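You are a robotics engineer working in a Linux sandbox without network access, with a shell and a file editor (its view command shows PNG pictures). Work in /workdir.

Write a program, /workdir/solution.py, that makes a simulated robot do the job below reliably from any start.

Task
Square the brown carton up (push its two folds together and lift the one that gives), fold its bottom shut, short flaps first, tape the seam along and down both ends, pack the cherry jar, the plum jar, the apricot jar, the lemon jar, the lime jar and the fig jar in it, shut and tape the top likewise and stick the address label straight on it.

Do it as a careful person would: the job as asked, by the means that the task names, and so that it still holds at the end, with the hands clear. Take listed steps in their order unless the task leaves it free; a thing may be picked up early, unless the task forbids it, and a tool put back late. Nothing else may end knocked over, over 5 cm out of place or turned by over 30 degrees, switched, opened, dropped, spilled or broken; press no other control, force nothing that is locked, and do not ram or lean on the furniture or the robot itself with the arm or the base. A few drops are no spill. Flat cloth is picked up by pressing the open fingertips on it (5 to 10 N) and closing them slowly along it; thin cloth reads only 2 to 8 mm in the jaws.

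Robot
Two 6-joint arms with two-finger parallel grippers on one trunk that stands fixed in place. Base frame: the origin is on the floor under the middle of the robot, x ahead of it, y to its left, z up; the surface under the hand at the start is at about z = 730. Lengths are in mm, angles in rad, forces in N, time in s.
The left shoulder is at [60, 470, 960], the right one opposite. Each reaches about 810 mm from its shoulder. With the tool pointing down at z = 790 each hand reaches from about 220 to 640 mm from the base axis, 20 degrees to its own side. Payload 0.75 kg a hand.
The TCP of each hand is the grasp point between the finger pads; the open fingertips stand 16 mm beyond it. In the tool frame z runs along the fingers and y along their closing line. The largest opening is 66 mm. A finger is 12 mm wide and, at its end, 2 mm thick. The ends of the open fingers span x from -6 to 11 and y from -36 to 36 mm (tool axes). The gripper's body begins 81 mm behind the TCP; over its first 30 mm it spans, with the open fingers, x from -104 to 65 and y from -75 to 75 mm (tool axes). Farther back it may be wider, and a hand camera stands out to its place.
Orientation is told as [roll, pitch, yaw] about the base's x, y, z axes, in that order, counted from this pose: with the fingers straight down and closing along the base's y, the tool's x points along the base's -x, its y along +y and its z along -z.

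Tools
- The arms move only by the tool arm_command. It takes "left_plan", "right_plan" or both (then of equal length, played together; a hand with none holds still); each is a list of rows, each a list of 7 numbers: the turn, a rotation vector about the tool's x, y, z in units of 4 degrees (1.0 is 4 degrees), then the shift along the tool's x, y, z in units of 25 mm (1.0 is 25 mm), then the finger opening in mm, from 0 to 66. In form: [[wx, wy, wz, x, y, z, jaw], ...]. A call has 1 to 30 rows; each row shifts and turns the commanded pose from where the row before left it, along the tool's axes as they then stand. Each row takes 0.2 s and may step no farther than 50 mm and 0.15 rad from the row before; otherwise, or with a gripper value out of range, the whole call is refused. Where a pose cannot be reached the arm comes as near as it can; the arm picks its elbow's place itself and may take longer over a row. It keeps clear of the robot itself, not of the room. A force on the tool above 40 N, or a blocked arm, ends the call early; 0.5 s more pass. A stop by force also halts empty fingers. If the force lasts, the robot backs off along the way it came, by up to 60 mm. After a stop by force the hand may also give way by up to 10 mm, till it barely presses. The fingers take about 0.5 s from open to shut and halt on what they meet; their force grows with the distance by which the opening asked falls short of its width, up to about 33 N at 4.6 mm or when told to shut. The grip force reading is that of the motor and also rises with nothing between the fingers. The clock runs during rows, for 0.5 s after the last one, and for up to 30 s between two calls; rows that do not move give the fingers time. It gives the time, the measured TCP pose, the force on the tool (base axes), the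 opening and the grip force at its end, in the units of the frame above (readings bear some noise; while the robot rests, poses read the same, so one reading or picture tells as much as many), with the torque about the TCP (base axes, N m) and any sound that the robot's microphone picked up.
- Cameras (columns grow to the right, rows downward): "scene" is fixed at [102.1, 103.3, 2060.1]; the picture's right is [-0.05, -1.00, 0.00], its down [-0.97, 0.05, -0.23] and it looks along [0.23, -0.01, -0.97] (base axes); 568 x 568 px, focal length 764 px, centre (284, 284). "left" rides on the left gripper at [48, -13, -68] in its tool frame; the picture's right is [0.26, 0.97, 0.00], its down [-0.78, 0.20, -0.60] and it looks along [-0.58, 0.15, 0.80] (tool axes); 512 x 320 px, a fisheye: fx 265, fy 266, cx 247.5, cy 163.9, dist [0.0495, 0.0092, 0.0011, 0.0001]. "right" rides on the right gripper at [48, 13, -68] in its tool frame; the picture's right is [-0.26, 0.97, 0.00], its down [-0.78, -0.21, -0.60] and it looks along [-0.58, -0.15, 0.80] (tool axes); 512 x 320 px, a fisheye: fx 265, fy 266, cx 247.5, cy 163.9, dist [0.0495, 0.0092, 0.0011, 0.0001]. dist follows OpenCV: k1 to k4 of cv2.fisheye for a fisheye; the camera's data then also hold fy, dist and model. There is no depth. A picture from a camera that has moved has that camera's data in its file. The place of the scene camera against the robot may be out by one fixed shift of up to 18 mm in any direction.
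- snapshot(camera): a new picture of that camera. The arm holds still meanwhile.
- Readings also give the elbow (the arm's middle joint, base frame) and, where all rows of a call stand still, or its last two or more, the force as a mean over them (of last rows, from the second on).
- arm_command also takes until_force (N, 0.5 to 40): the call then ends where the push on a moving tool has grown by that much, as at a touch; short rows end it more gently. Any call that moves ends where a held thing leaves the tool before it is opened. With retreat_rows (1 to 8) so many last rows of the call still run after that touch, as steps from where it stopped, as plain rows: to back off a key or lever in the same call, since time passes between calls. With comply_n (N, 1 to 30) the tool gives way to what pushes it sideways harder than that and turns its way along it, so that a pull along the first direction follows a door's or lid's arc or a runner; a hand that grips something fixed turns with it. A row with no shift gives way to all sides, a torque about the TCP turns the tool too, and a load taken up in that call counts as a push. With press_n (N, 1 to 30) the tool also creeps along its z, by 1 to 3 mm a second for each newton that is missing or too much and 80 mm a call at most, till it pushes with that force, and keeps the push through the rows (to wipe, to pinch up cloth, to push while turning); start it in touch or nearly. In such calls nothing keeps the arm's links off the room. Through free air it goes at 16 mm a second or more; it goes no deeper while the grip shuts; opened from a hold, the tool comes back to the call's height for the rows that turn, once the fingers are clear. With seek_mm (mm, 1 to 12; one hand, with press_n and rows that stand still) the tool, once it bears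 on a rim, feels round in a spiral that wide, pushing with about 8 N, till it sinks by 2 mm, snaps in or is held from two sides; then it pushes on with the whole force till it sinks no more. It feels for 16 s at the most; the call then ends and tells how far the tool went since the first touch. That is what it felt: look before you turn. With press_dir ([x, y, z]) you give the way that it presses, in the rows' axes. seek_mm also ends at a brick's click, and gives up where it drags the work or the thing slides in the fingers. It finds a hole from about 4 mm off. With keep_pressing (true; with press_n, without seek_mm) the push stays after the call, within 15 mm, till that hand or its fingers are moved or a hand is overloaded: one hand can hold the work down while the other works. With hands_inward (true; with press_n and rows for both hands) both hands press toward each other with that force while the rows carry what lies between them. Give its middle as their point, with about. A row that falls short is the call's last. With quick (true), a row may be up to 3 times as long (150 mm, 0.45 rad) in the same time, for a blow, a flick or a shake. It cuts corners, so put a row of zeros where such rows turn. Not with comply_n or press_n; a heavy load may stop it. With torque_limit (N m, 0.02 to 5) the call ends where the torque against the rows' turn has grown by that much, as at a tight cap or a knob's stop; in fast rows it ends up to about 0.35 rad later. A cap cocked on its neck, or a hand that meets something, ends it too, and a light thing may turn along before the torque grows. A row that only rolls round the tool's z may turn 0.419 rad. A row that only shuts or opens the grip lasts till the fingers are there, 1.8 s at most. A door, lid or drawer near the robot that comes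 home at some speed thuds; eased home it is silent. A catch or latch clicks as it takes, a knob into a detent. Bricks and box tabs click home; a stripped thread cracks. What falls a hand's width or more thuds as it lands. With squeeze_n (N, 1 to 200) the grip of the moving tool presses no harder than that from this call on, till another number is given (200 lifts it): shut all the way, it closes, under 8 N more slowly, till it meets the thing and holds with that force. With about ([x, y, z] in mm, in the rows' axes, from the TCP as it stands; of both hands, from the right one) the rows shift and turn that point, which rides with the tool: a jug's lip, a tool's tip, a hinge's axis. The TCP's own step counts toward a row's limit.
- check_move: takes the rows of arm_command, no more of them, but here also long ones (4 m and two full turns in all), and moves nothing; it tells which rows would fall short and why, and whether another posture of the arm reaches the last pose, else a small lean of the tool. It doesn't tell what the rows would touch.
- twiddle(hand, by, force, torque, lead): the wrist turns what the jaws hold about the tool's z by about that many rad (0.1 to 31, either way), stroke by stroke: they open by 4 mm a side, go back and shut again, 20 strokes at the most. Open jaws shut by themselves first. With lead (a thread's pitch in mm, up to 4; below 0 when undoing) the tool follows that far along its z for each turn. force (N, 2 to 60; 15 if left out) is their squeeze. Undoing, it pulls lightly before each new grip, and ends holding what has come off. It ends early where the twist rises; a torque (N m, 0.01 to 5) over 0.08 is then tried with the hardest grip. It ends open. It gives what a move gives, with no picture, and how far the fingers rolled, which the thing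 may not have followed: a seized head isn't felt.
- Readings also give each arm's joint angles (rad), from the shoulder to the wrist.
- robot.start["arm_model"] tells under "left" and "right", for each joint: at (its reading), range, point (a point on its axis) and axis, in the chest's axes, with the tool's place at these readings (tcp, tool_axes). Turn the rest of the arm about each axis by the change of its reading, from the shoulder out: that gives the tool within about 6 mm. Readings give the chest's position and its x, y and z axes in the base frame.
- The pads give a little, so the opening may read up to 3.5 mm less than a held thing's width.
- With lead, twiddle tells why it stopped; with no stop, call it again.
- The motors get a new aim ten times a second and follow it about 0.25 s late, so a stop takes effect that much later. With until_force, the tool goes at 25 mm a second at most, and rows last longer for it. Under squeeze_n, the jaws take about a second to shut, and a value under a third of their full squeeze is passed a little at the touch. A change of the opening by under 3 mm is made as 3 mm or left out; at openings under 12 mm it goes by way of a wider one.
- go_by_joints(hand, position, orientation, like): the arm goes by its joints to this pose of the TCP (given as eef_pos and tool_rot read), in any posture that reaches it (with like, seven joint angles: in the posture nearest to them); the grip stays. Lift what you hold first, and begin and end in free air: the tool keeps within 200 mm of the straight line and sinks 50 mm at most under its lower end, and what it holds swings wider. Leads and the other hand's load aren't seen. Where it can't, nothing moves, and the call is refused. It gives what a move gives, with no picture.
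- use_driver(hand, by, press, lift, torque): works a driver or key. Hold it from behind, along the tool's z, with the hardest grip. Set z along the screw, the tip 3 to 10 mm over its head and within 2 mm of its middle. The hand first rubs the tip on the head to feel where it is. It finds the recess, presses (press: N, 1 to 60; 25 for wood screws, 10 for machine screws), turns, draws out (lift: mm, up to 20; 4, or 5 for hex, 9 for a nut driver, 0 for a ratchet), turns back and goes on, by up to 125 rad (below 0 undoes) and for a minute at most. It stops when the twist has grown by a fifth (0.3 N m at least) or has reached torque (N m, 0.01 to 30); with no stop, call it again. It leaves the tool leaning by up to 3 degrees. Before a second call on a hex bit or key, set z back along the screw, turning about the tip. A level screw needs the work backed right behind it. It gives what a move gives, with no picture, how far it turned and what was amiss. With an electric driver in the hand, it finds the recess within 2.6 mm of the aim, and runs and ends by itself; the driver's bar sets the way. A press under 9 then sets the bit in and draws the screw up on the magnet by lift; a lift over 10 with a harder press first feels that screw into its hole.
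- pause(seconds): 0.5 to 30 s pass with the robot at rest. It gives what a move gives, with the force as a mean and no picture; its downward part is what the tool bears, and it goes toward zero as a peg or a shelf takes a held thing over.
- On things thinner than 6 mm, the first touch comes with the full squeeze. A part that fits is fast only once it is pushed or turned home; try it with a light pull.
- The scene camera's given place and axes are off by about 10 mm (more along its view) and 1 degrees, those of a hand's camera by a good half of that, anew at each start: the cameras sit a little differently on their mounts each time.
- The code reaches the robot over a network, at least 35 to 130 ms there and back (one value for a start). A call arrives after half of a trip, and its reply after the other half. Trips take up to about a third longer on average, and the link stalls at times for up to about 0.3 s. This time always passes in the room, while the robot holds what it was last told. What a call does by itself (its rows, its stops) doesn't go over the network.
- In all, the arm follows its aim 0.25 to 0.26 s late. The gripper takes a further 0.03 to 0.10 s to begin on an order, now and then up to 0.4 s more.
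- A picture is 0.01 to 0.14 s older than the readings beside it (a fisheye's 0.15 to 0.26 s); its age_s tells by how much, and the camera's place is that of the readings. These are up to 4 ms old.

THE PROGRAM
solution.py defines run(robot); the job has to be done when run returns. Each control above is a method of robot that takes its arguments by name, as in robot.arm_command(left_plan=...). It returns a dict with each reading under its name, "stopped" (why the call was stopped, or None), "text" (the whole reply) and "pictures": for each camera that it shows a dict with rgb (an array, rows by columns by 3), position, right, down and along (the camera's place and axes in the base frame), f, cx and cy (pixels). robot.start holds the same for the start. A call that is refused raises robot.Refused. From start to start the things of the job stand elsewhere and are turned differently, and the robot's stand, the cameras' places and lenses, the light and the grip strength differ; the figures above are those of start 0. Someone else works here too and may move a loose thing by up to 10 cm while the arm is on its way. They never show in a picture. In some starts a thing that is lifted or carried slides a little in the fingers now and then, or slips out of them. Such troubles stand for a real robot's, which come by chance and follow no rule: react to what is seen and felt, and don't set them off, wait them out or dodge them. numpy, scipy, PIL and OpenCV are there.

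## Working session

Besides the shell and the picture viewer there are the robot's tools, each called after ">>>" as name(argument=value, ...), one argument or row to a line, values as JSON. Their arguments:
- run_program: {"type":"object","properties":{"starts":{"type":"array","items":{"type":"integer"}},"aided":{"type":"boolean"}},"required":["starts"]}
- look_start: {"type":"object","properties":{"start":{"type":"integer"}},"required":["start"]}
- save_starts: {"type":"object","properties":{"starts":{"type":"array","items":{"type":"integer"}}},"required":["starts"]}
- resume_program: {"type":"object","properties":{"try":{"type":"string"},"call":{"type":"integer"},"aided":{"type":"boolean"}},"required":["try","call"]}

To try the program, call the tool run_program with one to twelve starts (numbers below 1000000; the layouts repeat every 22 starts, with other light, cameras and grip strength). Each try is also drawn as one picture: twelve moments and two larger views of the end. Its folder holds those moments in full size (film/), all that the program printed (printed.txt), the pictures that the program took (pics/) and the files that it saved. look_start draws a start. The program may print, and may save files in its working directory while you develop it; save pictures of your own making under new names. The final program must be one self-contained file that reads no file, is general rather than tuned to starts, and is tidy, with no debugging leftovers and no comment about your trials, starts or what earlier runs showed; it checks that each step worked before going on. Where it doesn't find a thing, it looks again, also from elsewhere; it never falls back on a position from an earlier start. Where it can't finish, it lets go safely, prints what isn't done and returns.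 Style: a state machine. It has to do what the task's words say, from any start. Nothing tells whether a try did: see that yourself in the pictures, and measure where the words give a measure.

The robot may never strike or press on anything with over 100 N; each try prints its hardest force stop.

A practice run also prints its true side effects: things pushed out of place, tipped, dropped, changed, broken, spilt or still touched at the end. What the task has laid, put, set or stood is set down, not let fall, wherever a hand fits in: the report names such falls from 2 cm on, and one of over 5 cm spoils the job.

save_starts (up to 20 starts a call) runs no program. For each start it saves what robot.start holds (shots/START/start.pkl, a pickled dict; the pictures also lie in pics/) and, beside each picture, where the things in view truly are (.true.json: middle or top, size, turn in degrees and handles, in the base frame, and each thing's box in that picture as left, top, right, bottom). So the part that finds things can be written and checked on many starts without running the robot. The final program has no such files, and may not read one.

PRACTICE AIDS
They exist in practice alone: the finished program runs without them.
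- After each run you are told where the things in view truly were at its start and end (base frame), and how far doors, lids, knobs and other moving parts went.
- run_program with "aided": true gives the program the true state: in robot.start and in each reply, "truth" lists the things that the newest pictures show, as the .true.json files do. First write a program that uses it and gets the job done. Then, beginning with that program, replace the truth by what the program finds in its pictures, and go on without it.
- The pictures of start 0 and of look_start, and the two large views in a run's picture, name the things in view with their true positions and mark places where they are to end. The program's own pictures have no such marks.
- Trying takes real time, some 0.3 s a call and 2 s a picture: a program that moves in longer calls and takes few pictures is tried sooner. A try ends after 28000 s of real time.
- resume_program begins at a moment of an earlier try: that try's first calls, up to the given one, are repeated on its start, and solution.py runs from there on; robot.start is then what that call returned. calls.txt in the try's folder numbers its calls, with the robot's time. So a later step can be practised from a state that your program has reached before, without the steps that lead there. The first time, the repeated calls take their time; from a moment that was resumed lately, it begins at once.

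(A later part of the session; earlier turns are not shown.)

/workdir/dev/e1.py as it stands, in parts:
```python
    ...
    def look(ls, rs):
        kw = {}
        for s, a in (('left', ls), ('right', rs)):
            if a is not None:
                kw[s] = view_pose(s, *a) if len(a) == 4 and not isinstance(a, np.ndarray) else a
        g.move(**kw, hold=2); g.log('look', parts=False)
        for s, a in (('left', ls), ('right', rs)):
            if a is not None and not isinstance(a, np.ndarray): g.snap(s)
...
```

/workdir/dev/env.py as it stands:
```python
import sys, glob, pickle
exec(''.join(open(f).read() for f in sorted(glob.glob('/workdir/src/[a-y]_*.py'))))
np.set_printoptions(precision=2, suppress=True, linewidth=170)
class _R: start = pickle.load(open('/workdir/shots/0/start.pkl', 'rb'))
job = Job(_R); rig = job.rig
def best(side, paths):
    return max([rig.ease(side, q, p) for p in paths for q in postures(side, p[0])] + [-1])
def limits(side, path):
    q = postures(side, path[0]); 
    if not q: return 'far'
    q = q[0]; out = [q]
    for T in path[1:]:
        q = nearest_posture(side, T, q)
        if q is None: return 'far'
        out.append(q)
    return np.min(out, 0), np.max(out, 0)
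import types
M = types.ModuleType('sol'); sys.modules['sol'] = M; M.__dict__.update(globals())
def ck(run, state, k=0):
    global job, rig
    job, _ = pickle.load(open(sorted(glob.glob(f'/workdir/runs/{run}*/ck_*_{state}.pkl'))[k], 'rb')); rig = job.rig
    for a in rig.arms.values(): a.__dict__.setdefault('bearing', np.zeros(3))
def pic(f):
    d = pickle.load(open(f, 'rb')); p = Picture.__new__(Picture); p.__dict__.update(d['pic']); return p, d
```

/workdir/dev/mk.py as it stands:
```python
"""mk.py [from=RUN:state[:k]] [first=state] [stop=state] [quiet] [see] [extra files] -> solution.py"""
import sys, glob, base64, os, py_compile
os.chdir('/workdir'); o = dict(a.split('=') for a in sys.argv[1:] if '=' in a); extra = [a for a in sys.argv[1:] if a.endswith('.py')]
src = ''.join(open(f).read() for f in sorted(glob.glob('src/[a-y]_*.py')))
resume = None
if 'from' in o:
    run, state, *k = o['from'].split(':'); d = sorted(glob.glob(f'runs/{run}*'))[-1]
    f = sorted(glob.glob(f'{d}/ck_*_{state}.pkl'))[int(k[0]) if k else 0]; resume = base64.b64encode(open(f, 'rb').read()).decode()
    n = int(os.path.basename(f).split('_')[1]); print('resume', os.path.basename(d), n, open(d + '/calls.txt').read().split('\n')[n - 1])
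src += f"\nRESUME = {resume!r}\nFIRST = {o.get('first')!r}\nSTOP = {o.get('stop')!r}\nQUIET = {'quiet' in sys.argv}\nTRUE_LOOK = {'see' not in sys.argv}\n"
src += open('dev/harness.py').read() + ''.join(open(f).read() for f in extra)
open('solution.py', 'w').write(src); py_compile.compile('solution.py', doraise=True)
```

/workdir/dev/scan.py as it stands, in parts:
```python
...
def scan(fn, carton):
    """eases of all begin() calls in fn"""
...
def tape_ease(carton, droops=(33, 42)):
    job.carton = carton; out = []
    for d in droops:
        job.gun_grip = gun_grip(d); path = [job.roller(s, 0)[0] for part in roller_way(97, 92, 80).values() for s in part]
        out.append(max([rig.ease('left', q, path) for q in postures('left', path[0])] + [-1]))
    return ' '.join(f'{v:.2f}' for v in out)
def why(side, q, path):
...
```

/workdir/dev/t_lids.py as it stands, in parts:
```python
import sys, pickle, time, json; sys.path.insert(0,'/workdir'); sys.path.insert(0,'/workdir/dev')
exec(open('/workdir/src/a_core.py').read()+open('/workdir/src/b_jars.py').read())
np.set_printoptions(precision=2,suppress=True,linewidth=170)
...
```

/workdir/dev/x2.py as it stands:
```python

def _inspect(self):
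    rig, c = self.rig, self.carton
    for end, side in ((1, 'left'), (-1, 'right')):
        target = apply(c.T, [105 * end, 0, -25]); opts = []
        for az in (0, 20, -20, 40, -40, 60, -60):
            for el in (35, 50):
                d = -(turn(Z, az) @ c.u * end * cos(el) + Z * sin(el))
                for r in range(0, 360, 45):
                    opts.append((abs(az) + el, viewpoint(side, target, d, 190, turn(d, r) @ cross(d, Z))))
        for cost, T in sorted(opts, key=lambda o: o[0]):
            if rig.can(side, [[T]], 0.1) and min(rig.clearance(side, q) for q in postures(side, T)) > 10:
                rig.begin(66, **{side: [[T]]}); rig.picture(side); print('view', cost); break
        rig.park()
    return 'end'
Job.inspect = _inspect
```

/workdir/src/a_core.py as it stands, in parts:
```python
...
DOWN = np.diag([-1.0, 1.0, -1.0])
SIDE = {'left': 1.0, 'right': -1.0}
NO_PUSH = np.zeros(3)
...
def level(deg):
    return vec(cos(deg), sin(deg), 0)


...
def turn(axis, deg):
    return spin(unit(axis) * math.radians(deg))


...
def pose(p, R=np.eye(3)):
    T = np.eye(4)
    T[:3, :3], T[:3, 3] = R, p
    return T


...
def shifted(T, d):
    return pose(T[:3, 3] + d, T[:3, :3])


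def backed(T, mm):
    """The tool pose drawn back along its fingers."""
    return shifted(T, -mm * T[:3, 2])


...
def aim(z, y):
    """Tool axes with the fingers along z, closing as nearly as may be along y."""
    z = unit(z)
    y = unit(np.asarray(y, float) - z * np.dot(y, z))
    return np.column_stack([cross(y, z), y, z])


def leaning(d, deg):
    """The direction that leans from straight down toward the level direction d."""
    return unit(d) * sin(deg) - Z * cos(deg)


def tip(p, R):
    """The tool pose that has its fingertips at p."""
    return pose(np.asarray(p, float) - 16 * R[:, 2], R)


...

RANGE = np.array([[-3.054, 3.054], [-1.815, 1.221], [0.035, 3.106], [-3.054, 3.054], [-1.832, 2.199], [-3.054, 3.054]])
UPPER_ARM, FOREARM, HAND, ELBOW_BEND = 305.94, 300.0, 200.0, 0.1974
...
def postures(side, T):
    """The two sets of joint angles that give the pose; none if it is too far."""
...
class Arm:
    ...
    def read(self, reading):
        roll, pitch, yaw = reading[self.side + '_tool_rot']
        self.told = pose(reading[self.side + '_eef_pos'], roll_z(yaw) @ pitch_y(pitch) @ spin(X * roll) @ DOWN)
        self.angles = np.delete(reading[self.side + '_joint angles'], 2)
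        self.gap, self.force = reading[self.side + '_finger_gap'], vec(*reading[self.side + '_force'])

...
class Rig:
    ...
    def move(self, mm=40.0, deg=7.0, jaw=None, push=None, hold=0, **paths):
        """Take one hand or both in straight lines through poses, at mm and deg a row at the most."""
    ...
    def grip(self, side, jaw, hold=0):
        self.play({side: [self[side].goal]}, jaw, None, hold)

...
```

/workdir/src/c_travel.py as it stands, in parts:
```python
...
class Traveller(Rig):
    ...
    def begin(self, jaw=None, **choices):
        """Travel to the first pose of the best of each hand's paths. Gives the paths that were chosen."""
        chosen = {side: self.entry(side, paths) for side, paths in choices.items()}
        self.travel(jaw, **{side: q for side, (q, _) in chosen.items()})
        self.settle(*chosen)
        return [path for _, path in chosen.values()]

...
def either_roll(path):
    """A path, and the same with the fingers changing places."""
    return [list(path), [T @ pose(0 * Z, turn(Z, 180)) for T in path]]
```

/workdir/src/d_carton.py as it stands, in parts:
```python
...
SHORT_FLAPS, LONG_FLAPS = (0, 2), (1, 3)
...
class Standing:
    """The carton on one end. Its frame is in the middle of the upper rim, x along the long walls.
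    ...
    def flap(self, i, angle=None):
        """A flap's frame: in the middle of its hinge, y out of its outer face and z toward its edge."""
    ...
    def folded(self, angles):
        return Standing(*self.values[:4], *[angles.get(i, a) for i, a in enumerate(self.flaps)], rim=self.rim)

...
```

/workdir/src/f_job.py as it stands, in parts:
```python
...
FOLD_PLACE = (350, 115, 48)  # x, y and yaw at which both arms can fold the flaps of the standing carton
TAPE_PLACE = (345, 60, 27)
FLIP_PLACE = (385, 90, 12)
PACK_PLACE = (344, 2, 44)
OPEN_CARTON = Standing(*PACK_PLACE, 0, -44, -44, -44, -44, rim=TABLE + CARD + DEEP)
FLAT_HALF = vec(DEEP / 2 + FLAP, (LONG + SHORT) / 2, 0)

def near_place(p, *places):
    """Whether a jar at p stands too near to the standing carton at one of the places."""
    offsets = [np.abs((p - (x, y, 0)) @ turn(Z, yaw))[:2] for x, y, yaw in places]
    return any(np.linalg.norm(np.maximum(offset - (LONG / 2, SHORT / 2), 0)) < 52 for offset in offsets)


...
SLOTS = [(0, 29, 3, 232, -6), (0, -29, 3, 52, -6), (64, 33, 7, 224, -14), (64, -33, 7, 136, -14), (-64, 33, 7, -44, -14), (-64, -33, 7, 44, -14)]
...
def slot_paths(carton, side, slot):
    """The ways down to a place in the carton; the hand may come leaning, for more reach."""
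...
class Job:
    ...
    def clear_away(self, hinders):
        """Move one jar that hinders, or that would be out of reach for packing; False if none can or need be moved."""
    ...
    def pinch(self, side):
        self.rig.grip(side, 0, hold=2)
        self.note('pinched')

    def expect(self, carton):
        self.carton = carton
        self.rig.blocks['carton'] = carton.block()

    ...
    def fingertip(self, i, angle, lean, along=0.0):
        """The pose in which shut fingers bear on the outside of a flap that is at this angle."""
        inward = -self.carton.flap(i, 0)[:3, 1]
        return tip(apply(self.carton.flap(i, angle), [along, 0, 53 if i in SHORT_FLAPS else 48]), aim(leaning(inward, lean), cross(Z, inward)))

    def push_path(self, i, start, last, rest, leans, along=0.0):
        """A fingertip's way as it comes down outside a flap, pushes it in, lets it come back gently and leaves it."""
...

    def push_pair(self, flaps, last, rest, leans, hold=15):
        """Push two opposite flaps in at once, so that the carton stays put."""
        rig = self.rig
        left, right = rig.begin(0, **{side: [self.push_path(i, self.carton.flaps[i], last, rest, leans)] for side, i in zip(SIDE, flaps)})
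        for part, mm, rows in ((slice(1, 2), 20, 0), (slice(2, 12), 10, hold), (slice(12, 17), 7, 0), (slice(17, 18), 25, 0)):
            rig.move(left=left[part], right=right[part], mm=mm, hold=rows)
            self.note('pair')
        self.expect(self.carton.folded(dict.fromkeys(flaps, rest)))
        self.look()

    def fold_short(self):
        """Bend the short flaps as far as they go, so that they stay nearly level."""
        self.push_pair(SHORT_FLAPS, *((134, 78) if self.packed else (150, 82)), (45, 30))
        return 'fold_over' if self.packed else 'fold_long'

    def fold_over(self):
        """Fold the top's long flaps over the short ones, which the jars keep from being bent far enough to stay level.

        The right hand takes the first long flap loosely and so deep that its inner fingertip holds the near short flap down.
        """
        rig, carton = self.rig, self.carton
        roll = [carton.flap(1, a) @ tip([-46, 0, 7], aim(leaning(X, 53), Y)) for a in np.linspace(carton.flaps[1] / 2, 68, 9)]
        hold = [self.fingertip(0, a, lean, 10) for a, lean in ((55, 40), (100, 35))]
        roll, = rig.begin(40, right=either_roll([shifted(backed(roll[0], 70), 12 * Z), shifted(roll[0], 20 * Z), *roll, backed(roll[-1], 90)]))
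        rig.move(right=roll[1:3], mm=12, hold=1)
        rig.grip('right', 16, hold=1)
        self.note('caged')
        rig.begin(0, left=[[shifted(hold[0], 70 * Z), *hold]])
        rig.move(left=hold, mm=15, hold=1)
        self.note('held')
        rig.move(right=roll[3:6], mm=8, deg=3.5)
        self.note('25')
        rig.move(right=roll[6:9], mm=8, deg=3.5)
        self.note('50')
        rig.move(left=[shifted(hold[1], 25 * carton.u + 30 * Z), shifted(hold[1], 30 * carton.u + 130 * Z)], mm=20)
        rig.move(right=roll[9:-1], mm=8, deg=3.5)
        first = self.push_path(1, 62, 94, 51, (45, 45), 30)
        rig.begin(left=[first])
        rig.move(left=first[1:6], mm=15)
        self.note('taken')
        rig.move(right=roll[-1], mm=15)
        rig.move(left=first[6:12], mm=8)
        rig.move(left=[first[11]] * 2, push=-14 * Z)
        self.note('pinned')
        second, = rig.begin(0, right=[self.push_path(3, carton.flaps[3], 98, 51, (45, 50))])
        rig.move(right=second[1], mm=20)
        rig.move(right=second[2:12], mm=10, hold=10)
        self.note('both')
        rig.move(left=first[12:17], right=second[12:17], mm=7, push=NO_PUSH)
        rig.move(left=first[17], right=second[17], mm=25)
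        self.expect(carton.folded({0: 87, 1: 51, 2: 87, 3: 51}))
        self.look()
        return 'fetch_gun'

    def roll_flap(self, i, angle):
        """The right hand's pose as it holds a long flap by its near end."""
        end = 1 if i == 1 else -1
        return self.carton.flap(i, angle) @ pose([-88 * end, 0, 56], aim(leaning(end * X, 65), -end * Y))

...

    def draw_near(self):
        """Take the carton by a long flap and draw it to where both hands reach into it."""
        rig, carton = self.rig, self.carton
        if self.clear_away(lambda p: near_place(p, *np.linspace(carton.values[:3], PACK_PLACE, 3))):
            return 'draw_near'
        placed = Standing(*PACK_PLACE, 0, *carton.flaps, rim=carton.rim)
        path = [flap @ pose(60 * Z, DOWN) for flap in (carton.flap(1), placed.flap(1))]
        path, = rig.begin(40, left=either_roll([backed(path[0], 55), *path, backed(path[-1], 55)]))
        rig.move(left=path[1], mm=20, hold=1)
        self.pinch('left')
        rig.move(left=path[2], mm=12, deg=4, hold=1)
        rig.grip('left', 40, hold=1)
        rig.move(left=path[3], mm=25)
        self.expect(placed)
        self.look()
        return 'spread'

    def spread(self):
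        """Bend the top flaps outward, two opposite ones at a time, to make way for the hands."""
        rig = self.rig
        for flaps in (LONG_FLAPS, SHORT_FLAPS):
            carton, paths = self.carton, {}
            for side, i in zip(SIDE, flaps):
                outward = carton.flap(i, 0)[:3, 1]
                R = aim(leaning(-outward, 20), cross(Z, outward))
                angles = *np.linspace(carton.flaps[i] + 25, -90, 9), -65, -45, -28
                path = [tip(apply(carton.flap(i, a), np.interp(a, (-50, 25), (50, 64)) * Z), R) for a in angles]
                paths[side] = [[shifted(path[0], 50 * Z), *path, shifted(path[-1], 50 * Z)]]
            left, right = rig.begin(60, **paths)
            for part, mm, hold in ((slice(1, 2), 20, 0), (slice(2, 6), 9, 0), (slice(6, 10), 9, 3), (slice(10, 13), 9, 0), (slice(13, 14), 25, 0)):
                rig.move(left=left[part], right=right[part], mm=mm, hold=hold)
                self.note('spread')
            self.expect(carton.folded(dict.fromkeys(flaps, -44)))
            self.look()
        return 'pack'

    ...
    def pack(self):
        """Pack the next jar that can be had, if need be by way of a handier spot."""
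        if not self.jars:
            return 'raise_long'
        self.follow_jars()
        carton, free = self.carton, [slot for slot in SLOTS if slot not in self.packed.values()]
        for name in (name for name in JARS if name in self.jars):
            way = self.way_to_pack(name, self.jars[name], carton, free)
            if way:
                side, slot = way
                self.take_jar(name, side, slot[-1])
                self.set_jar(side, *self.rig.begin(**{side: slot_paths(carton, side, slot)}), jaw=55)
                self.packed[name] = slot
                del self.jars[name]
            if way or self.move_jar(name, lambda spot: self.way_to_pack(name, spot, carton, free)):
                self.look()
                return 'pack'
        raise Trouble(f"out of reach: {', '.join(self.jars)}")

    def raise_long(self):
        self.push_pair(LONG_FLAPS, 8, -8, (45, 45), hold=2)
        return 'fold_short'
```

```bash
cd /workdir; python3 - <<'E'
import re
s=open('src/f_job.py').read()
a=s.index("    def fold_over(self):"); b=s.index("    def roll_flap(self")
s=s[:a]+'''    def fold_over(self):
        """Fold the top's long flaps over the short ones, which the jars keep from being bent far enough to stay level.

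        The right hand takes the first long flap loosely and so deep that its inner fingertip holds the near short flap down.
        """
        rig, carton = self.rig, self.carton
        roll = [carton.flap(1, a) @ tip([-46, 0, 7], aim(leaning(X, 53), Y)) for a in np.linspace(carton.flaps[1] / 2, 46, 6)]
        hold = [self.fingertip(0, a, lean, 10) for a, lean in ((55, 40), (100, 35))]
        roll, = rig.begin(40, right=either_roll([shifted(backed(roll[0], 70), 12 * Z), shifted(roll[0], 20 * Z), *roll, backed(roll[-1], 100)]))
        rig.move(right=roll[1:3], mm=12, hold=1)
        rig.grip('right', 10, hold=1)
        self.note('caged')
        rig.begin(0, left=[[shifted(hold[0], 70 * Z), *hold]])
        rig.move(left=hold, mm=15, hold=1)
        self.note('held')
        rig.move(right=roll[3:6], mm=8, deg=3.5)
        self.note('28')
        rig.move(right=roll[6:-1], mm=8, deg=3.5)
        self.note('46')
        rig.move(left=[shifted(hold[1], 25 * carton.u + 30 * Z), shifted(hold[1], 30 * carton.u + 130 * Z)], mm=20)
        first = self.push_path(1, 38, 94, 51, (45, 45), 20)
        rig.begin(left=[first])
        rig.move(left=first[1:6], mm=15)
        self.note('taken')
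        rig.grip('right', 20, hold=1)
        rig.move(right=roll[-1], mm=15)
        self.note('out')
        rig.move(left=first[6:12], mm=8)
        rig.move(left=[first[11]] * 2, push=-14 * Z)
        self.note('pinned')
        second, = rig.begin(0, right=[self.push_path(3, carton.flaps[3], 98, 51, (45, 50))])
        rig.move(right=second[1], mm=20)
        rig.move(right=second[2:12], mm=10, hold=15)
        self.note('both')
        rig.move(left=first[12:17], right=second[12:17], mm=7, push=NO_PUSH)
        rig.move(left=first[17], right=second[17], mm=25)
        self.expect(carton.folded({0: 87, 1: 51, 2: 87, 3: 51}))
        self.look()
        return 'fetch_gun'

'''+s[b:]
s=s.replace('''    def push_pair(self, flaps, last, rest, leans, hold=15):
        """Push two opposite flaps in at once, so that the carton stays put."""
        rig = self.rig
        left, right = rig.begin(0, **{side: [self.push_path(i, self.carton.flaps[i], last, rest, leans)] for side, i in zip(SIDE, flaps)})
''','''    def push_pair(self, flaps, last, rest, leans, hold=15, lag=0):
        """Push two opposite flaps in at once, so that the carton stays put; the second one may lag behind."""
        rig, lags = self.rig, dict(zip(flaps, (0, lag)))
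        left, right = rig.begin(0, **{side: [self.push_path(i, self.carton.flaps[i], last - lags[i], rest - lags[i], leans)]
                                      for side, i in zip(SIDE, flaps)})
''').replace("self.expect(self.carton.folded(dict.fromkeys(flaps, rest)))\n        self.look()\n\n    def fold_short","self.expect(self.carton.folded({i: rest - lags[i] for i in flaps}))\n        self.look()\n\n    def fold_short")
s=s.replace("self.push_pair(LONG_FLAPS, 8, -8, (45, 45), hold=2)","self.push_pair(LONG_FLAPS, 10, -8, (45, 45), hold=2, lag=15)")
s=s.replace("self.push_pair(SHORT_FLAPS, *((134, 78) if self.packed else (150, 82)), (45, 30))","self.push_pair(SHORT_FLAPS, *((136, 78) if self.packed else (150, 82)), (45, 30), hold=50)")
open('src/f_job.py','w').write(s)
E
python3 dev/mk.py from=079:raise_long stop=aim_gun
```

```text
resume 079_start0 579 579 990.8 s snapshot
```

>>> resume_program(
  try="079_start0",
  call=579,
  aided=true,
)

```text
start 0: the program ran to its end; ended at 1159 s after 75 calls; force stops 0; side effects: pc gun is still touched; picture: runs/084_start0/film.png
truly, at the start (base frame, mm): cherry jar middle [352.0, -91.0, 753.0], turned 42.0 degrees; brown carton inside top [357.0, 255.0, 808.0], turned -90.0 degrees; plum jar middle [296.0, -181.0, 753.0], turned 144.0 degrees; apricot jar middle [512.0, -121.0, 753.0], turned -179.0 degrees; lemon jar middle [577.0, 97.0, 753.0], turned -28.0 degrees; lime jar middle [504.0, -38.0, 753.0], turned -81.0 degrees; fig jar middle [438.0, -191.0, 753.0], turned 176.0 degrees; address label middle [624.0, -114.0, 805.0], turned -76.0 degrees; brown carton back wall middle [406.0, 105.0, 741.0], turned to 178.0 degrees (shut 90.0, open 0.0); brown carton back bottom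 flap middle [312.0, 105.0, 741.0], turned to 0.0 degrees (shut 90.0, open 0.0); brown carton right wall middle [406.0, 75.0, 734.0], turned to 2.0 degrees (shut 90.0, open 0.0); brown carton right bottom flap middle [316.0, 75.0, 734.0], turned to -0.0 degrees (shut 90.0, open 0.0); brown carton back top flap middle [500.0, 105.0, 741.0], turned to 0.0 degrees (shut 90.0, open 0.0); brown carton left wall middle [407.0, 285.0, 738.0], turned to 2.0 degrees (shut 90.0, open 0.0); brown carton front bottom flap middle [313.0, 255.0, 732.0], turned to 0.0 degrees (shut 90.0, open 0.0); brown carton left bottom flap middle [317.0, 285.0, 738.0], turned to 0.0 degrees (shut 90.0, open 0.0)
truly, at the end (base frame, mm): brown carton middle [300.0, 54.0, 787.0], turned 49.0 degrees; plum jar middle [378.0, -12.0, 756.0], turned -25.0 degrees; apricot jar middle [377.0, 67.0, 760.0], turned -162.0 degrees; lemon jar middle [421.0, 29.0, 760.0], turned 66.0 degrees; address label middle [624.0, -114.0, 805.0], turned -76.0 degrees; red tape gun middle [430.0, 499.0, 947.0], turned 8.0 degrees; growing cup middle [295.0, -335.0, 752.0], turned -90.0 degrees; chives name plate middle [280.0, -435.0, 754.0], turned -90.0 degrees; growing cup middle [385.0, -335.0, 752.0], turned -90.0 degrees; thyme name plate middle [280.0, -510.0, 754.0], turned -90.0 degrees; label rack middle [280.0, -510.0, 738.0], turned -90.0 degrees; growing cup middle [475.0, -335.0, 752.0], turned -90.0 degrees; brown carton left top flap middle [313.0, -48.0, 841.0], turned to 87.4 degrees (shut 90.0, open 0.0); brown carton left wall middle [289.0, -77.0, 787.0], turned to 89.7 degrees (shut 90.0, open 0.0); brown carton back top flap middle [394.0, -27.0, 867.0], turned to 50.9 degrees (shut 90.0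, open 0.0); basil name plate middle [280.0, -585.0, 754.0], turned -90.0 degrees
truly, parts that move: brown carton back wall turns from 90 (shut) to 0 (open) degrees: 178 at the start, 90.3 to 178 on the way, 90.3 at the end; brown carton back bottom flap turns from 90 (shut) to 0 (open) degrees: 0 at the start, 0 to 90.1 on the way, 90 at the end; brown carton right wall turns from 90 (shut) to 0 (open) degrees: 2 at the start, 2 to 89.7 on the way, 89.7 at the end; brown carton right bottom flap turns from 90 (shut) to 0 (open) degrees: -0 at the start, -0 to 89.7 on the way, 89.7 at the end; brown carton back top flap turns from 90 (shut) to 0 (open) degrees: 0 at the start, -42.3 to 90.3 on the way, 50.9 at the end; brown carton left wall turns from 90 (shut) to 0 (open) degrees: 2 at the start, 2 to 89.7 on the way, 89.7 at the end; brown carton front bottom flap turns from 90 (shut) to 0 (open) degrees: 0 at the start, 0 to 90.1 on the way, 90 at the end; brown carton left bottom flap turns from 90 (shut) to 0 (open) degrees: 0 at the start, 0 to 89.7 on the way, 89.7 at the end
raise_long @579
  [1000] pair L e[-3,-1,0] 1d F[0,0,2] g0 R e[2,0,3] 1d F[2,1,2] g0 S[344,-4,42,0,-43,-40,-46,-42] t[-0.0,-0.0,843.38]
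  [1004] pair L e[0,-2,-1] 0d F[-5,6,2] g0 R e[5,-4,0] 0d F[11,3,-1] g0 S[343,-4,42,0,-43,16,-46,-7] t[-0.0,-0.0,843.26]
  [1006] pair L e[0,-1,0] 0d F[3,-6,-3] g0 R e[2,0,4] 1d F[-7,-4,0] g0 S[344,-4,42,0,-43,0,-46,-24] t[-0.0,-0.0,843.38]
  [1008] pair L e[0,-2,0] 1d F[1,0,-3] g0 R e[1,-1,3] 1d F[0,0,-2] g0 S[344,-4,42,0,-43,0,-46,-24] t[-0.0,0.0,843.11]
  [1012] look S[343,-4,42,0,-43,0,-46,-24] t[-0.0,0.0,843.38]
fold_short @589
  [1021] pair L e[3,-1,4] 0d F[2,0,2] g0 R e[2,-3,-1] 1d F[-1,1,1] g0 S[343,-4,42,0,-43,0,-46,-24] t[-0.0,0.01,843.44]
  [1038] pair L e[-3,-5,4] 0d F[-3,1,3] g0 R e[15,7,14] 3d F[3,1,9] g0 S[355,9,42,0,129,0,136,-24] t[-0.0,-0.0,843.38]
  [1041] pair L e[2,-1,0] 0d F[-1,1,-4] g0 R e[2,-2,-1] 1d F[3,5,-2] g0 S[355,8,42,0,77,0,82,-24] t[0.0,0.0,843.11]
  [1042] pair L e[2,0,-2] 1d F[-1,0,-3] g0 R e[1,0,3] 1d F[0,0,-4] g0 S[355,8,42,0,77,0,82,-24] t[0.0,0.0,843.11]
  [1046] look S[355,8,42,0,78,0,78,-24] t[0.01,0.0,843.33]
fold_over @601
  [1056] caged R e[2,0,-3] 0d F[1,-1,2] g10 S[355,8,42,0,77,0,90,-24] t[-0.0,-0.0,843.34]
  [1065] held L e[2,0,8] 1d F[2,0,4] g0 R e[2,-1,-5] 1d F[0,0,2] g10 S[355,8,42,0,100,0,92,-24] t[-0.0,0.0,843.19]
  [1068] 28 L e[0,-1,6] 1d F[3,-2,4] g0 R e[-2,2,0] 1d F[-1,4,-1] g10 S[356,13,46,0,101,15,88,-24] t[-0.0,-0.0,843.2]
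  [1070] 46 L e[0,-1,6] 1d F[2,-1,3] g0 R e[1,2,2] 1d F[-1,0,10] g9 S[356,17,49,0,100,32,90,-25] t[-0.0,-0.0,843.19]
  [1080] taken L e[-1,2,1] 0d F[-7,10,5] g0 R e[4,1,2] 1d F[1,0,8] g8 S[358,15,49,0,86,43,90,-25] t[-0.0,-0.0,843.56]
  [1083] out L e[-3,-1,2] 1d F[-4,6,2] g0 R e[2,0,0] 0d F[1,4,-4] g20 S[358,9,50,0,86,41,86,-25] t[-0.0,-0.0,843.22]
  [1086] pinned L e[4,0,9] 1d F[-2,3,19] g0 R e[2,-1,0] 0d F[1,3,-3] g20 S[360,8,49,0,90,90,90,-25] t[-0.0,-0.0,843.22]
  [1108] both L e[5,0,9] 1d F[0,1,22] g0 R e[3,4,15] 2d F[-3,-2,12] g0 S[360,8,49,0,90,90,90,90] t[-0.0,-0.0,843.33]
  [1117] look S[360,7,49,0,87,53,87,51] t[0.0,0.0,842.95]
fetch_gun @634
  gun [576, 462, 759] 5
  gun [576, 462, 759] 5
  [1151] pinched L e[2,4,-1] 1d F[-4,0,5] g22 S[360,6,49,0,87,53,87,51] t[0.0,-0.0,842.85]
  grip [141, 36, 113] [-1, -7, 1]
```

```bash
cd /workdir; sed -i 's/(45, 30), hold=50)/(45, 30))/' src/f_job.py; cat > dev/x8.py <<'E'

Job.fetch_label = _inspect
E
python3 dev/mk.py from=084:aim_gun dev/x2.py dev/x8.py; cat dev/x3.py
```

```text
resume 084_start0 654 654 1158.6 s snapshot

def _roll(self, stages, tilt, mm=7):
    g = self.rig; QU = []
    for stage in stages:
        hand, push = self.roller(stage, tilt); g.heard = set(); g.move(left=between(g['left'].aimed, hand, 4), push=push, mm=mm, deg=4)
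        B = inv(true_carton(g, self.carton).T) @ true_gun(g, g['left'].at[:3, :3] @ self.gun_grip[:3, :3])
        txt = ''.join(l[6:] for l in g.reading['text'].split('\n') if l.startswith('heard'))
        A = inv(self.carton.T) @ g['left'].at @ self.gun_grip
        print(f"   {_ints(stage[:3])} -> {_ints(B[:3,3])} h{math.degrees(math.atan2(-B[2, 0], -B[0, 0])):.0f} ax{_ints(57 * B[[0, 2], 2])} rigid{_ints(A[:3,3])} g{g['left'].gap:.1f}{txt}".replace(', ', ','))
Job.roll = _roll
_l2 = Rig.call
def _quiet(self, name, **a):
    import io, contextlib
    b = io.StringIO()
    with contextlib.redirect_stdout(b): r = _l2(self, name, **a)
    if 'heard' not in b.getvalue(): print(b.getvalue(), end='')
    return r
Rig.call = _quiet
```

>>> resume_program(
  try="084_start0",
  call=654,
  aided=true,
)

```text
start 0: the program ran to its end; ended at 1187 s after 21 calls; force stops 0; side effects: pc carton front top is still touched; pc gun is still touched; pc carton back top is still touched; picture: runs/085_start0/film.png
truly, at the start (base frame, mm): cherry jar middle [352.0, -91.0, 753.0], turned 42.0 degrees; brown carton inside top [357.0, 255.0, 808.0], turned -90.0 degrees; plum jar middle [296.0, -181.0, 753.0], turned 144.0 degrees; apricot jar middle [512.0, -121.0, 753.0], turned -179.0 degrees; lemon jar middle [577.0, 97.0, 753.0], turned -28.0 degrees; lime jar middle [504.0, -38.0, 753.0], turned -81.0 degrees; fig jar middle [438.0, -191.0, 753.0], turned 176.0 degrees; address label middle [624.0, -114.0, 805.0], turned -76.0 degrees; brown carton back wall middle [406.0, 105.0, 741.0], turned to 178.0 degrees (shut 90.0, open 0.0); brown carton back bottom flap middle [312.0, 105.0, 741.0], turned to 0.0 degrees (shut 90.0, open 0.0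); brown carton right wall middle [406.0, 75.0, 734.0], turned to 2.0 degrees (shut 90.0, open 0.0); brown carton right bottom flap middle [316.0, 75.0, 734.0], turned to -0.0 degrees (shut 90.0, open 0.0); brown carton back top flap middle [500.0, 105.0, 741.0], turned to 0.0 degrees (shut 90.0, open 0.0); brown carton left wall middle [407.0, 285.0, 738.0], turned to 2.0 degrees (shut 90.0, open 0.0); brown carton front bottom flap middle [313.0, 255.0, 732.0], turned to 0.0 degrees (shut 90.0, open 0.0); brown carton left bottom flap middle [317.0, 285.0, 738.0], turned to 0.0 degrees (shut 90.0, open 0.0)
truly, at the end (base frame, mm): brown carton middle [300.0, 54.0, 787.0], turned 49.0 degrees; plum jar middle [378.0, -12.0, 756.0], turned -25.0 degrees; lemon jar middle [421.0, 29.0, 760.0], turned 66.0 degrees; address label middle [624.0, -114.0, 805.0], turned -76.0 degrees; brown carton right top flap middle [403.0, 56.0, 839.0], turned to 89.6 degrees (shut 90.0, open 0.0); brown carton front top flap middle [329.0, 29.0, 844.0], turned to 88.8 degrees (shut 90.0, open 0.0); red tape gun middle [218.0, -164.0, 914.0], turned 74.0 degrees; brown carton back top flap middle [388.0, -21.0, 846.0], turned to 86.2 degrees (shut 90.0, open 0.0); brown carton right wall middle [428.0, 85.0, 787.0], turned to 89.7 degrees (shut 90.0, open 0.0); brown carton left top flap middle [313.0, -48.0, 839.0], turned to 89.6 degrees (shut 90.0, open 0.0); brown carton back wall middle [417.0, -46.0, 787.0], turned to 90.3 degrees (shut 90.0, open 0.0); brown carton left wall middle [289.0, -77.0, 787.0], turned to 89.7 degrees (shut 90.0, open 0.0); growing cup middle [295.0, -335.0, 752.0], turned -90.0 degrees; label feeder middle [649.0, -108.0, 767.0], turned -76.0 degrees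; growing cup middle [475.0, -335.0, 752.0], turned -90.0 degrees; carton leaflet middle [743.0, 306.0, 863.0], turned -84.0 degrees
truly, parts that move: brown carton back wall turns from 90 (shut) to 0 (open) degrees: 178 at the start, 90.3 to 178 on the way, 90.3 at the end; brown carton back bottom flap turns from 90 (shut) to 0 (open) degrees: 0 at the start, 0 to 90.1 on the way, 90 at the end; brown carton right wall turns from 90 (shut) to 0 (open) degrees: 2 at the start, 2 to 89.7 on the way, 89.7 at the end; brown carton right bottom flap turns from 90 (shut) to 0 (open) degrees: -0 at the start, -0 to 89.7 on the way, 89.7 at the end; brown carton back top flap turns from 90 (shut) to 0 (open) degrees: 0 at the start, -42.3 to 90.3 on the way, 86.2 at the end; brown carton left wall turns from 90 (shut) to 0 (open) degrees: 2 at the start, 2 to 89.7 on the way, 89.7 at the end; brown carton front bottom flap turns from 90 (shut) to 0 (open) degrees: 0 at the start, 0 to 90.1 on the way, 90 at the end; brown carton left bottom flap turns from 90 (shut) to 0 (open) degrees: 0 at the start, 0 to 89.7 on the way, 89.7 at the end
aim_gun @654
  grip [138, 38, 113] [-1, -7, 1]
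  [1170] aimed L e[1,-2,4] 1d F[0,-8,-3] g22 S[359,7,49,0,87,53,87,51] t[-0.0,-0.0,843.31] roller[-164,-2,48] h98 ax[0,0]
hold_shut @661
  [1179] held L e[2,-1,5] 1d F[1,-12,-1] g22 R e[-3,2,-5] 1d F[-7,-4,23] g30 S[360,8,49,0,90,90,90,88] t[-0.0,-0.0,843.18] roller[-166,-2,48] h97 ax[0,0]
tape @665
  [1179] look S[360,7,49,0,90,90,90,88] t[-0.0,0.01,843.1]
  grip [138, 36, 112] [-1, -7, 1]
  OFF left [ 1.49  0.85  0.43 -0.63  1.3   0.73] [ 1.49  0.8   0.54 -0.64  1.25  0.77]
  [1185] (-165,40) L e[0,-6,8] 1d F[0,-11,-2] g22 R e[-2,2,-4] 1d F[-7,-4,23] g30 S[360,7,49,0,90,90,90,88] t[0.0,0.0,842.97] roller[-171,-7,47] h96 ax[0,-1]
  note: ['stopped in row 5 (left hand): the arm was blocked; the commanded pose is now the measured one']
TROUBLE a move was cut short: stopped in row 5 (left hand): the arm was blocked; the commanded pose is now the measured one [1506, 1490, 404, 428]
  [1187] at L e[0,1,0] 0d F[0,-2,-2] g22 R e[-2,3,-3] 1d F[4,4,3] g30 S[360,7,49,0,90,89,90,86] t[0.0,0.0,842.97] roller[-144,7,-60] h100 ax[0,4]
```

```bash
cd /workdir; ls runs/085_start0 runs/085_start0/film runs/085_start0/pics; tail -5 runs/085_start0/calls.txt; cat dev/sheet.py
```

```text
runs/085_start0:
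calls.txt
ck_661_hold_shut.pkl
ck_665_tape.pkl
film
film.png
p_661_left.pkl
p_666_scene.pkl
p_668_left.pkl
p_675_scene.pkl
pics
printed.txt
solution.py

runs/085_start0/film:
00_991s.png
01_1046s.png
02_1046s.png
03_1106s.png
04_1106s.png
05_1165s.png
06_1165s.png
07_1179s.png
08_1179s.png
09_1187s.png
10_1187s.png
11_1187s.png

runs/085_start0/pics:
731_left.json
731_left.png
739_left.json
739_left.png
744_scene.json
744_scene.png
746_left.json
746_left.png
753_scene.json
753_scene.png
671 1182.9 s arm_command
672 1183.8 s arm_command
673 1185.3 s arm_command
674 1186.9 s arm_command
675 1187.0 s snapshot
import sys, glob, os
from PIL import Image, ImageDraw
# usage: sheet.py run cols scale [names...]   (names: picture numbers / prefixes)
run=sorted(glob.glob(f'/workdir/runs/{sys.argv[1]}*'))[-1]; cols=int(sys.argv[2]); sc=float(sys.argv[3])
fs=sorted(glob.glob(run+'/pics/*.png'))
if len(sys.argv)>4:
    fs=[f for a in sys.argv[4:] for f in fs if a in os.path.basename(f)]
else: fs=[f for f in fs if not os.path.basename(f).startswith('000')]
ims=[Image.open(f).convert('RGB') for f in fs]
w=int(512*sc); h=int(max(i.size[1]*512/i.size[0] for i in ims)*sc)
W=Image.new('RGB',(w*cols,h*((len(ims)+cols-1)//cols)))
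for k,(f,i) in enumerate(zip(fs,ims)):
    i=i.resize((w,int(i.size[1]*w/i.size[0])),Image.LANCZOS).point(lambda v:255*(v/255)**0.75); ImageDraw.Draw(i).text((3,3),os.path.basename(f)[:-4],fill=(255,255,0))
    W.paste(i,(w*(k%cols),h*(k//cols)))
W.save('/workdir/v/a.png'); print(run,W.size,len(ims))
```

View /workdir/runs/085_start0/film.png

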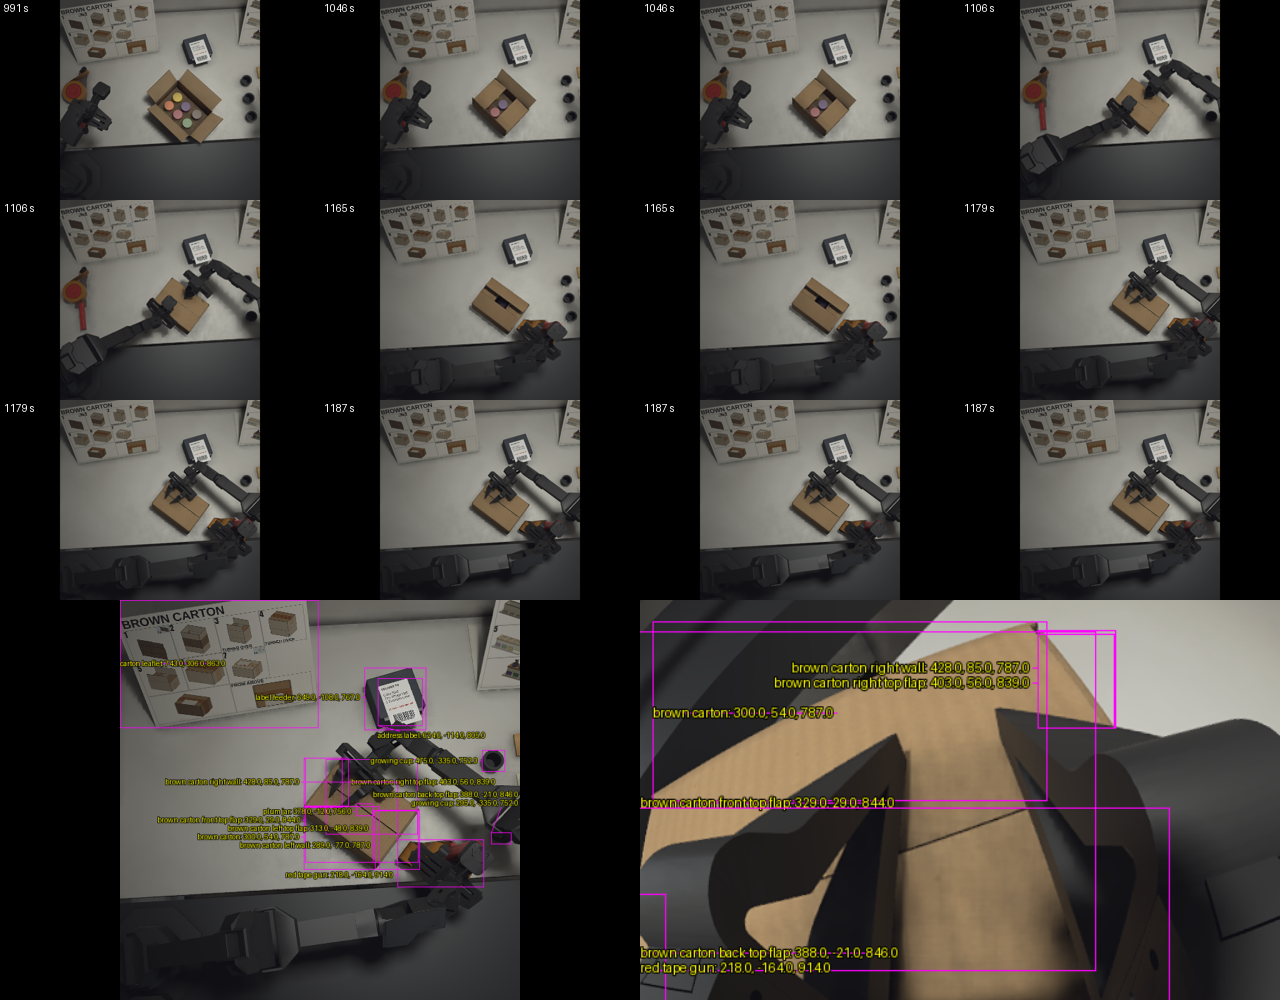

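```bash
cd /workdir; cat > /tmp/t1.py <<'E'
exec(open('/workdir/dev/scan.py').read())
ck('084','fold_over')
job.packed={'a':1}
for place in [(345,60,27),(350,60,33),(360,60,27),(360,80,33),(370,70,22),(360,45,27),(375,90,30),(345,80,40)]:
    c=Standing(*place,0,78,0,78,-44,rim=845)
    print(place, scan(job.fold_over,c), '| bar', scan(job.hold_shut,c), '| tape', tape_ease(c))
E
timeout 300 python3 /tmp/t1.py
```

```text
(345, 60, 27) r0.13f l0.28 l0.29 r0.35 | bar r0.27 | tape 0.28 0.21
(350, 60, 33) r0.13f l0.35 l0.09 r0.34 | bar r0.18 | tape 0.29 0.34
(360, 60, 27) r0.16f l0.19 l0.33 r0.35 | bar r0.23 | tape 0.25 0.13
(360, 80, 33) r0.17f l0.35 l0.18 r0.26 | bar r0.06 | tape 0.28 0.31
(370, 70, 22) r0.22f l-1.00 l0.35 r0.35 | bar r0.23 | tape 0.06 -1.00
(360, 45, 27) r0.16f l-1.00 l0.29 r0.35 | bar r0.27 | tape 0.23 0.12
(375, 90, 30) r0.26f l0.28 l0.35 r0.22 | bar r-1.00 | tape 0.27 0.17
(345, 80, 40) r0.13f l0.35 l-0.04 r0.20 | bar r-1.00 | tape 0.27 0.35
```

```bash
cd /workdir; python3 - <<'E'
s=open('src/a_core.py').read()
s=s.replace("[0.035, 3.106]","[0.35, 3.106]")
open('src/a_core.py','w').write(s)
E
cat > /tmp/t1.py <<'E'
exec(open('/workdir/dev/scan.py').read())
ck('084','fold_over')
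job.packed={'a':1}
for place in [(345,60,27),(345,70,27),(345,80,27),(355,80,27),(350,70,31),(335,70,24),(350,90,24)]:
    c=Standing(*place,0,78,0,78,-44,rim=845); c2=Standing(*(np.array(place)+(3,5,6)),0,78,0,78,-44,rim=845)
    print(place, scan(job.fold_over,c), '| bar', scan(job.hold_shut,c2), '| tape', tape_ease(c2))
job.packed={}
c=Standing(*FOLD_PLACE,0,0,0,0,0,rim=917)
print('crease',scan(job.crease,c)); print('short',scan(job.fold_short,c.folded({0:20,2:20}))); print('long',scan(job.fold_long,c.folded({0:82,2:82})))
c=Standing(*TAPE_PLACE,0,85,0,85,31,rim=917)
print('last',scan(job.fold_last,c)); print('press',scan(job.press_long,c.folded({1:31}))); print('bar',scan(job.hold_shut,c), tape_ease(c))
print('flip',scan(job.flip,c))
c=Standing(*FLIP_PLACE,0,0,0,0,0,rim=845); job.clear_away=lambda f:False
print('draw',scan(job.draw_near,c))
c=Standing(*PACK_PLACE,0,0,0,0,0,rim=845); print('spread',scan(job.spread,c)); job.packed={'a':1}; print('short',scan(job.fold_short,OPEN_CARTON))
for s in SLOTS: print(s,[round(best(side,slot_paths(OPEN_CARTON,side,s)),2) for side in SIDE])
E
timeout 300 python3 /tmp/t1.py
```

```text
(345, 60, 27) r0.13f l0.28 l0.29 r0.35 | bar r0.17 | tape 0.29 0.34
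(345, 70, 27) r0.13f l0.31 l0.33 r0.35 | bar r0.13 | tape 0.28 0.35
(345, 80, 27) r0.13f l0.34 l0.35 r0.35 | bar r0.09 | tape 0.27 0.35
(355, 80, 27) r0.14f l0.30 l0.35 r0.35 | bar r0.04 | tape 0.27 0.32
(350, 70, 31) r0.13f l0.35 l0.19 r0.34 | bar r0.03 | tape 0.28 0.35
(335, 70, 24) r0.14f l0.30 l0.35 r0.35 | bar r0.21 | tape 0.27 0.32
(350, 90, 24) r0.14f l0.27 l0.35 r0.35 | bar r0.08 | tape 0.26 0.27
crease l0.35 l0.35
short l0.35 r0.35
long r0.35 l0.35
last r0.35
press l0.23 r0.35
bar r0.35 0.35 0.12
flip l0.20f r0.26 l0.35f r0.30
draw l0.35
spread l0.35 r0.35 l0.35 r0.35
short l0.27 r0.35
(0, 29, 3, 232, -6) [np.float64(0.33), np.float64(0.34)]
(0, -29, 3, 52, -6) [np.float64(0.28), np.float64(0.25)]
(64, 33, 7, 224, -14) [np.float64(0.31), np.float64(0.18)]
(64, -33, 7, 136, -14) [np.float64(0.33), np.float64(0.17)]
(-64, 33, 7, -44, -14) [np.float64(0.27), 0.35]
(-64, -33, 7, 44, -14) [np.float64(0.29), 0.35]
```

```bash
cd /workdir; python3 - <<'E'
s=open('src/f_job.py').read()
a=s.index("    def draw_near(self):"); b=s.index("    def spread(self):")
s=s[:a]+'''    def draw(self, place, *angles):
        """Take the carton by its left long flap and draw it to a place; there, bend that flap through the angles."""
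        rig, carton = self.rig, self.carton
        placed = Standing(*place, 0, *carton.flaps, rim=carton.rim)
        path = [flap @ pose(60 * Z, DOWN) for flap in (carton.flap(1), placed.flap(1), *(placed.flap(1, a) for a in angles))]
        path, = rig.begin(40, left=either_roll([backed(path[0], 55), *path, backed(path[-1], 55)]))
        rig.move(left=path[1], mm=20, hold=1)
        self.pinch('left')
        rig.move(left=path[2:-1], mm=12, deg=4, hold=1)
        rig.grip('left', 40, hold=1)
        rig.move(left=path[-1], mm=25)
        self.expect(placed.folded({1: angles[-1]}) if angles else placed)
        self.look()

    def draw_near(self):
        """Bring the carton to where both hands reach into it."""
        if self.clear_away(lambda p: near_place(p, *np.linspace(self.carton.values[:3], PACK_PLACE, 3))):
            return 'draw_near'
        self.draw(PACK_PLACE)
        return 'spread'

'''+s[b:]
a=s.index("    def raise_long(self):")
s=s[:a]+'''    def raise_long(self):
        self.draw(SHUT_PLACE, -30, -15, 0, 10, -2)
        return 'fold_over'
'''
s=s.replace("return 'fold_over' if self.packed else 'fold_long'","return 'raise_long' if self.packed else 'fold_long'").replace("        if not self.jars:\n            return 'raise_long'","        if not self.jars:\n            return 'fold_short'")
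s=s.replace("PACK_PLACE = (344, 2, 44)\n","PACK_PLACE = (344, 2, 44)\nSHUT_PLACE = (337, 70, 24)\n")
s=s.replace('''    def push_pair(self, flaps, last, rest, leans, hold=15, lag=0):
        """Push two opposite flaps in at once, so that the carton stays put; the second one may lag behind."""
        rig, lags = self.rig, dict(zip(flaps, (0, lag)))
        left, right = rig.begin(0, **{side: [self.push_path(i, self.carton.flaps[i], last - lags[i], rest - lags[i], leans)]
                                      for side, i in zip(SIDE, flaps)})
''','''    def push_pair(self, flaps, last, rest, leans):
        """Push two opposite flaps in at once, so that the carton stays put."""
        rig = self.rig
        left, right = rig.begin(0, **{side: [self.push_path(i, self.carton.flaps[i], last, rest, leans)] for side, i in zip(SIDE, flaps)})
''').replace("{i: rest - lags[i] for i in flaps}","dict.fromkeys(flaps, rest)").replace("(slice(2, 12), 10, hold)","(slice(2, 12), 10, 15)")
open('src/f_job.py','w').write(s)
E
cat > /tmp/t1.py <<'E'
exec(open('/workdir/dev/scan.py').read())
ck('084','fold_over')
c=Standing(355,8,42,0,78,-42,78,-44,rim=845); print(scan(job.raise_long,c))
for place in [(345,60,27),(340,70,30),(345,70,31),(340,60,30)]:
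  c=Standing(*place,0,85,0,85,31,rim=917)
  print('last',scan(job.fold_last,c),'press',scan(job.press_long,c.folded({1:31})),'bar',scan(job.hold_shut,c), tape_ease(c))
E
timeout 300 python3 /tmp/t1.py;  python3 dev/mk.py from=079:raise_long first=fold_short dev/x2.py dev/x8.py
```

```text
l-0.07f
last r0.35 press l0.23 r0.35 bar r0.35 0.35 0.12
last r0.35 press l0.11 r0.35 bar r0.33 0.35 0.35
last r0.34 press l0.09 r0.35 bar r0.30 0.35 0.35
last r0.35 press l0.08 r0.35 bar r0.35 0.35 0.35
resume 079_start0 579 579 990.8 s snapshot
```

```bash
cd /workdir; cat > /tmp/t1.py <<'E'
exec(open('/workdir/dev/scan.py').read())
ck('084','fold_over')
carton=Standing(355,8,42,0,78,-42,78,-44,rim=845); placed=Standing(*SHUT_PLACE,0,*carton.flaps,rim=845)
for lean,along in ((0,0),(25,-30),(-25,30),(45,-50),(-45,50)):
  for name,fl in (('drag first',[carton.flap(1), placed.flap(1),placed.flap(1,-15),placed.flap(1,10)]),('raise first',[carton.flap(1), carton.flap(1,-15),carton.flap(1,10),placed.flap(1,10),placed.flap(1,-2)])):
    path=[f@pose([along,0,60],turn(Y,-lean)@DOWN) for f in fl]
    for p in either_roll([backed(path[0],55),*path,backed(path[-1],55)]):
        print(lean,name,[why('left',q,p) for q in postures('left',p[0])])
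E
timeout 300 python3 /tmp/t1.py
```

```text
0 drag first ['q3=-0.12 q4=0.29 q5=-1.47 bend=-0.07', 'bend=-0.07']
0 drag first ['q3=-0.12 q4=0.29 bend=-0.07', 'q5=-1.47 bend=-0.07']
0 raise first ['q5=0.03', 'q3=-0.12']
0 raise first ['', 'q3=-0.12 q5=0.03']
25 drag first ['q5=-0.24', '']
25 drag first ['', 'q5=-0.24']
25 raise first ['q5=-0.09', 'q3=0.26 q4=0.12']
25 raise first ['', 'q3=0.26 q4=0.12 q5=-0.09']
-25 drag first ['', 'q3=0.23 q4=0.08 q5=-0.22']
-25 drag first ['q5=-0.22', 'q3=0.23 q4=0.08']
-25 raise first ['', 'q3=0.24 q4=0.27 q5=-0.10']
-25 raise first ['q5=-0.10', 'q3=0.24 q4=0.27']
45 drag first ['q5=-0.28', 'q4=0.23']
45 drag first ['', 'q4=0.23 q5=-0.28']
45 raise first ['q1=0.29 q4=0.28 q5=-0.09', 'q1=0.29 q4=-0.09']
45 raise first ['q1=0.29 q4=0.28', 'q1=0.29 q4=-0.09 q5=-0.09']
-45 drag first ['q4=0.23', 'q4=-0.13 q5=-1.17']
-45 drag first ['q4=0.23 q5=-1.17', 'q4=-0.13']
-45 raise first ['', 'q4=0.05 q5=-1.37']
-45 raise first ['q5=-1.37', 'q4=0.05']
```

```bash
cd /workdir; python3 - <<'E'
s=open('src/f_job.py').read()
s=s.replace('''        """Take the carton by its left long flap and draw it to a place; there, bend that flap through the angles."""
        rig, carton = self.rig, self.carton
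        placed = Standing(*place, 0, *carton.flaps, rim=carton.rim)
        path = [flap @ pose(60 * Z, DOWN) for flap in (carton.flap(1), placed.flap(1), *(placed.flap(1, a) for a in angles))]
''','''        """Take the carton by its left long flap, bend that flap through the angles, and draw the carton to a place."""
        rig, carton = self.rig, self.carton
        angles = carton.flaps[1], *angles
        placed = Standing(*place, 0, *carton.flaps, rim=carton.rim).folded({1: angles[-1]})
        path = [flap @ pose(60 * Z, DOWN) for flap in (*(carton.flap(1, a) for a in angles), placed.flap(1))]
''').replace("self.expect(placed.folded({1: angles[-1]}) if angles else placed)","self.expect(placed)").replace("self.draw(SHUT_PLACE, -30, -15, 0, 10, -2)","self.draw(SHUT_PLACE, -25, -8, 12, 12, -2)")
open('src/f_job.py','w').write(s)
E
python3 dev/mk.py from=079:raise_long first=fold_short dev/x2.py dev/x8.py
```

```text
resume 079_start0 579 579 990.8 s snapshot
```

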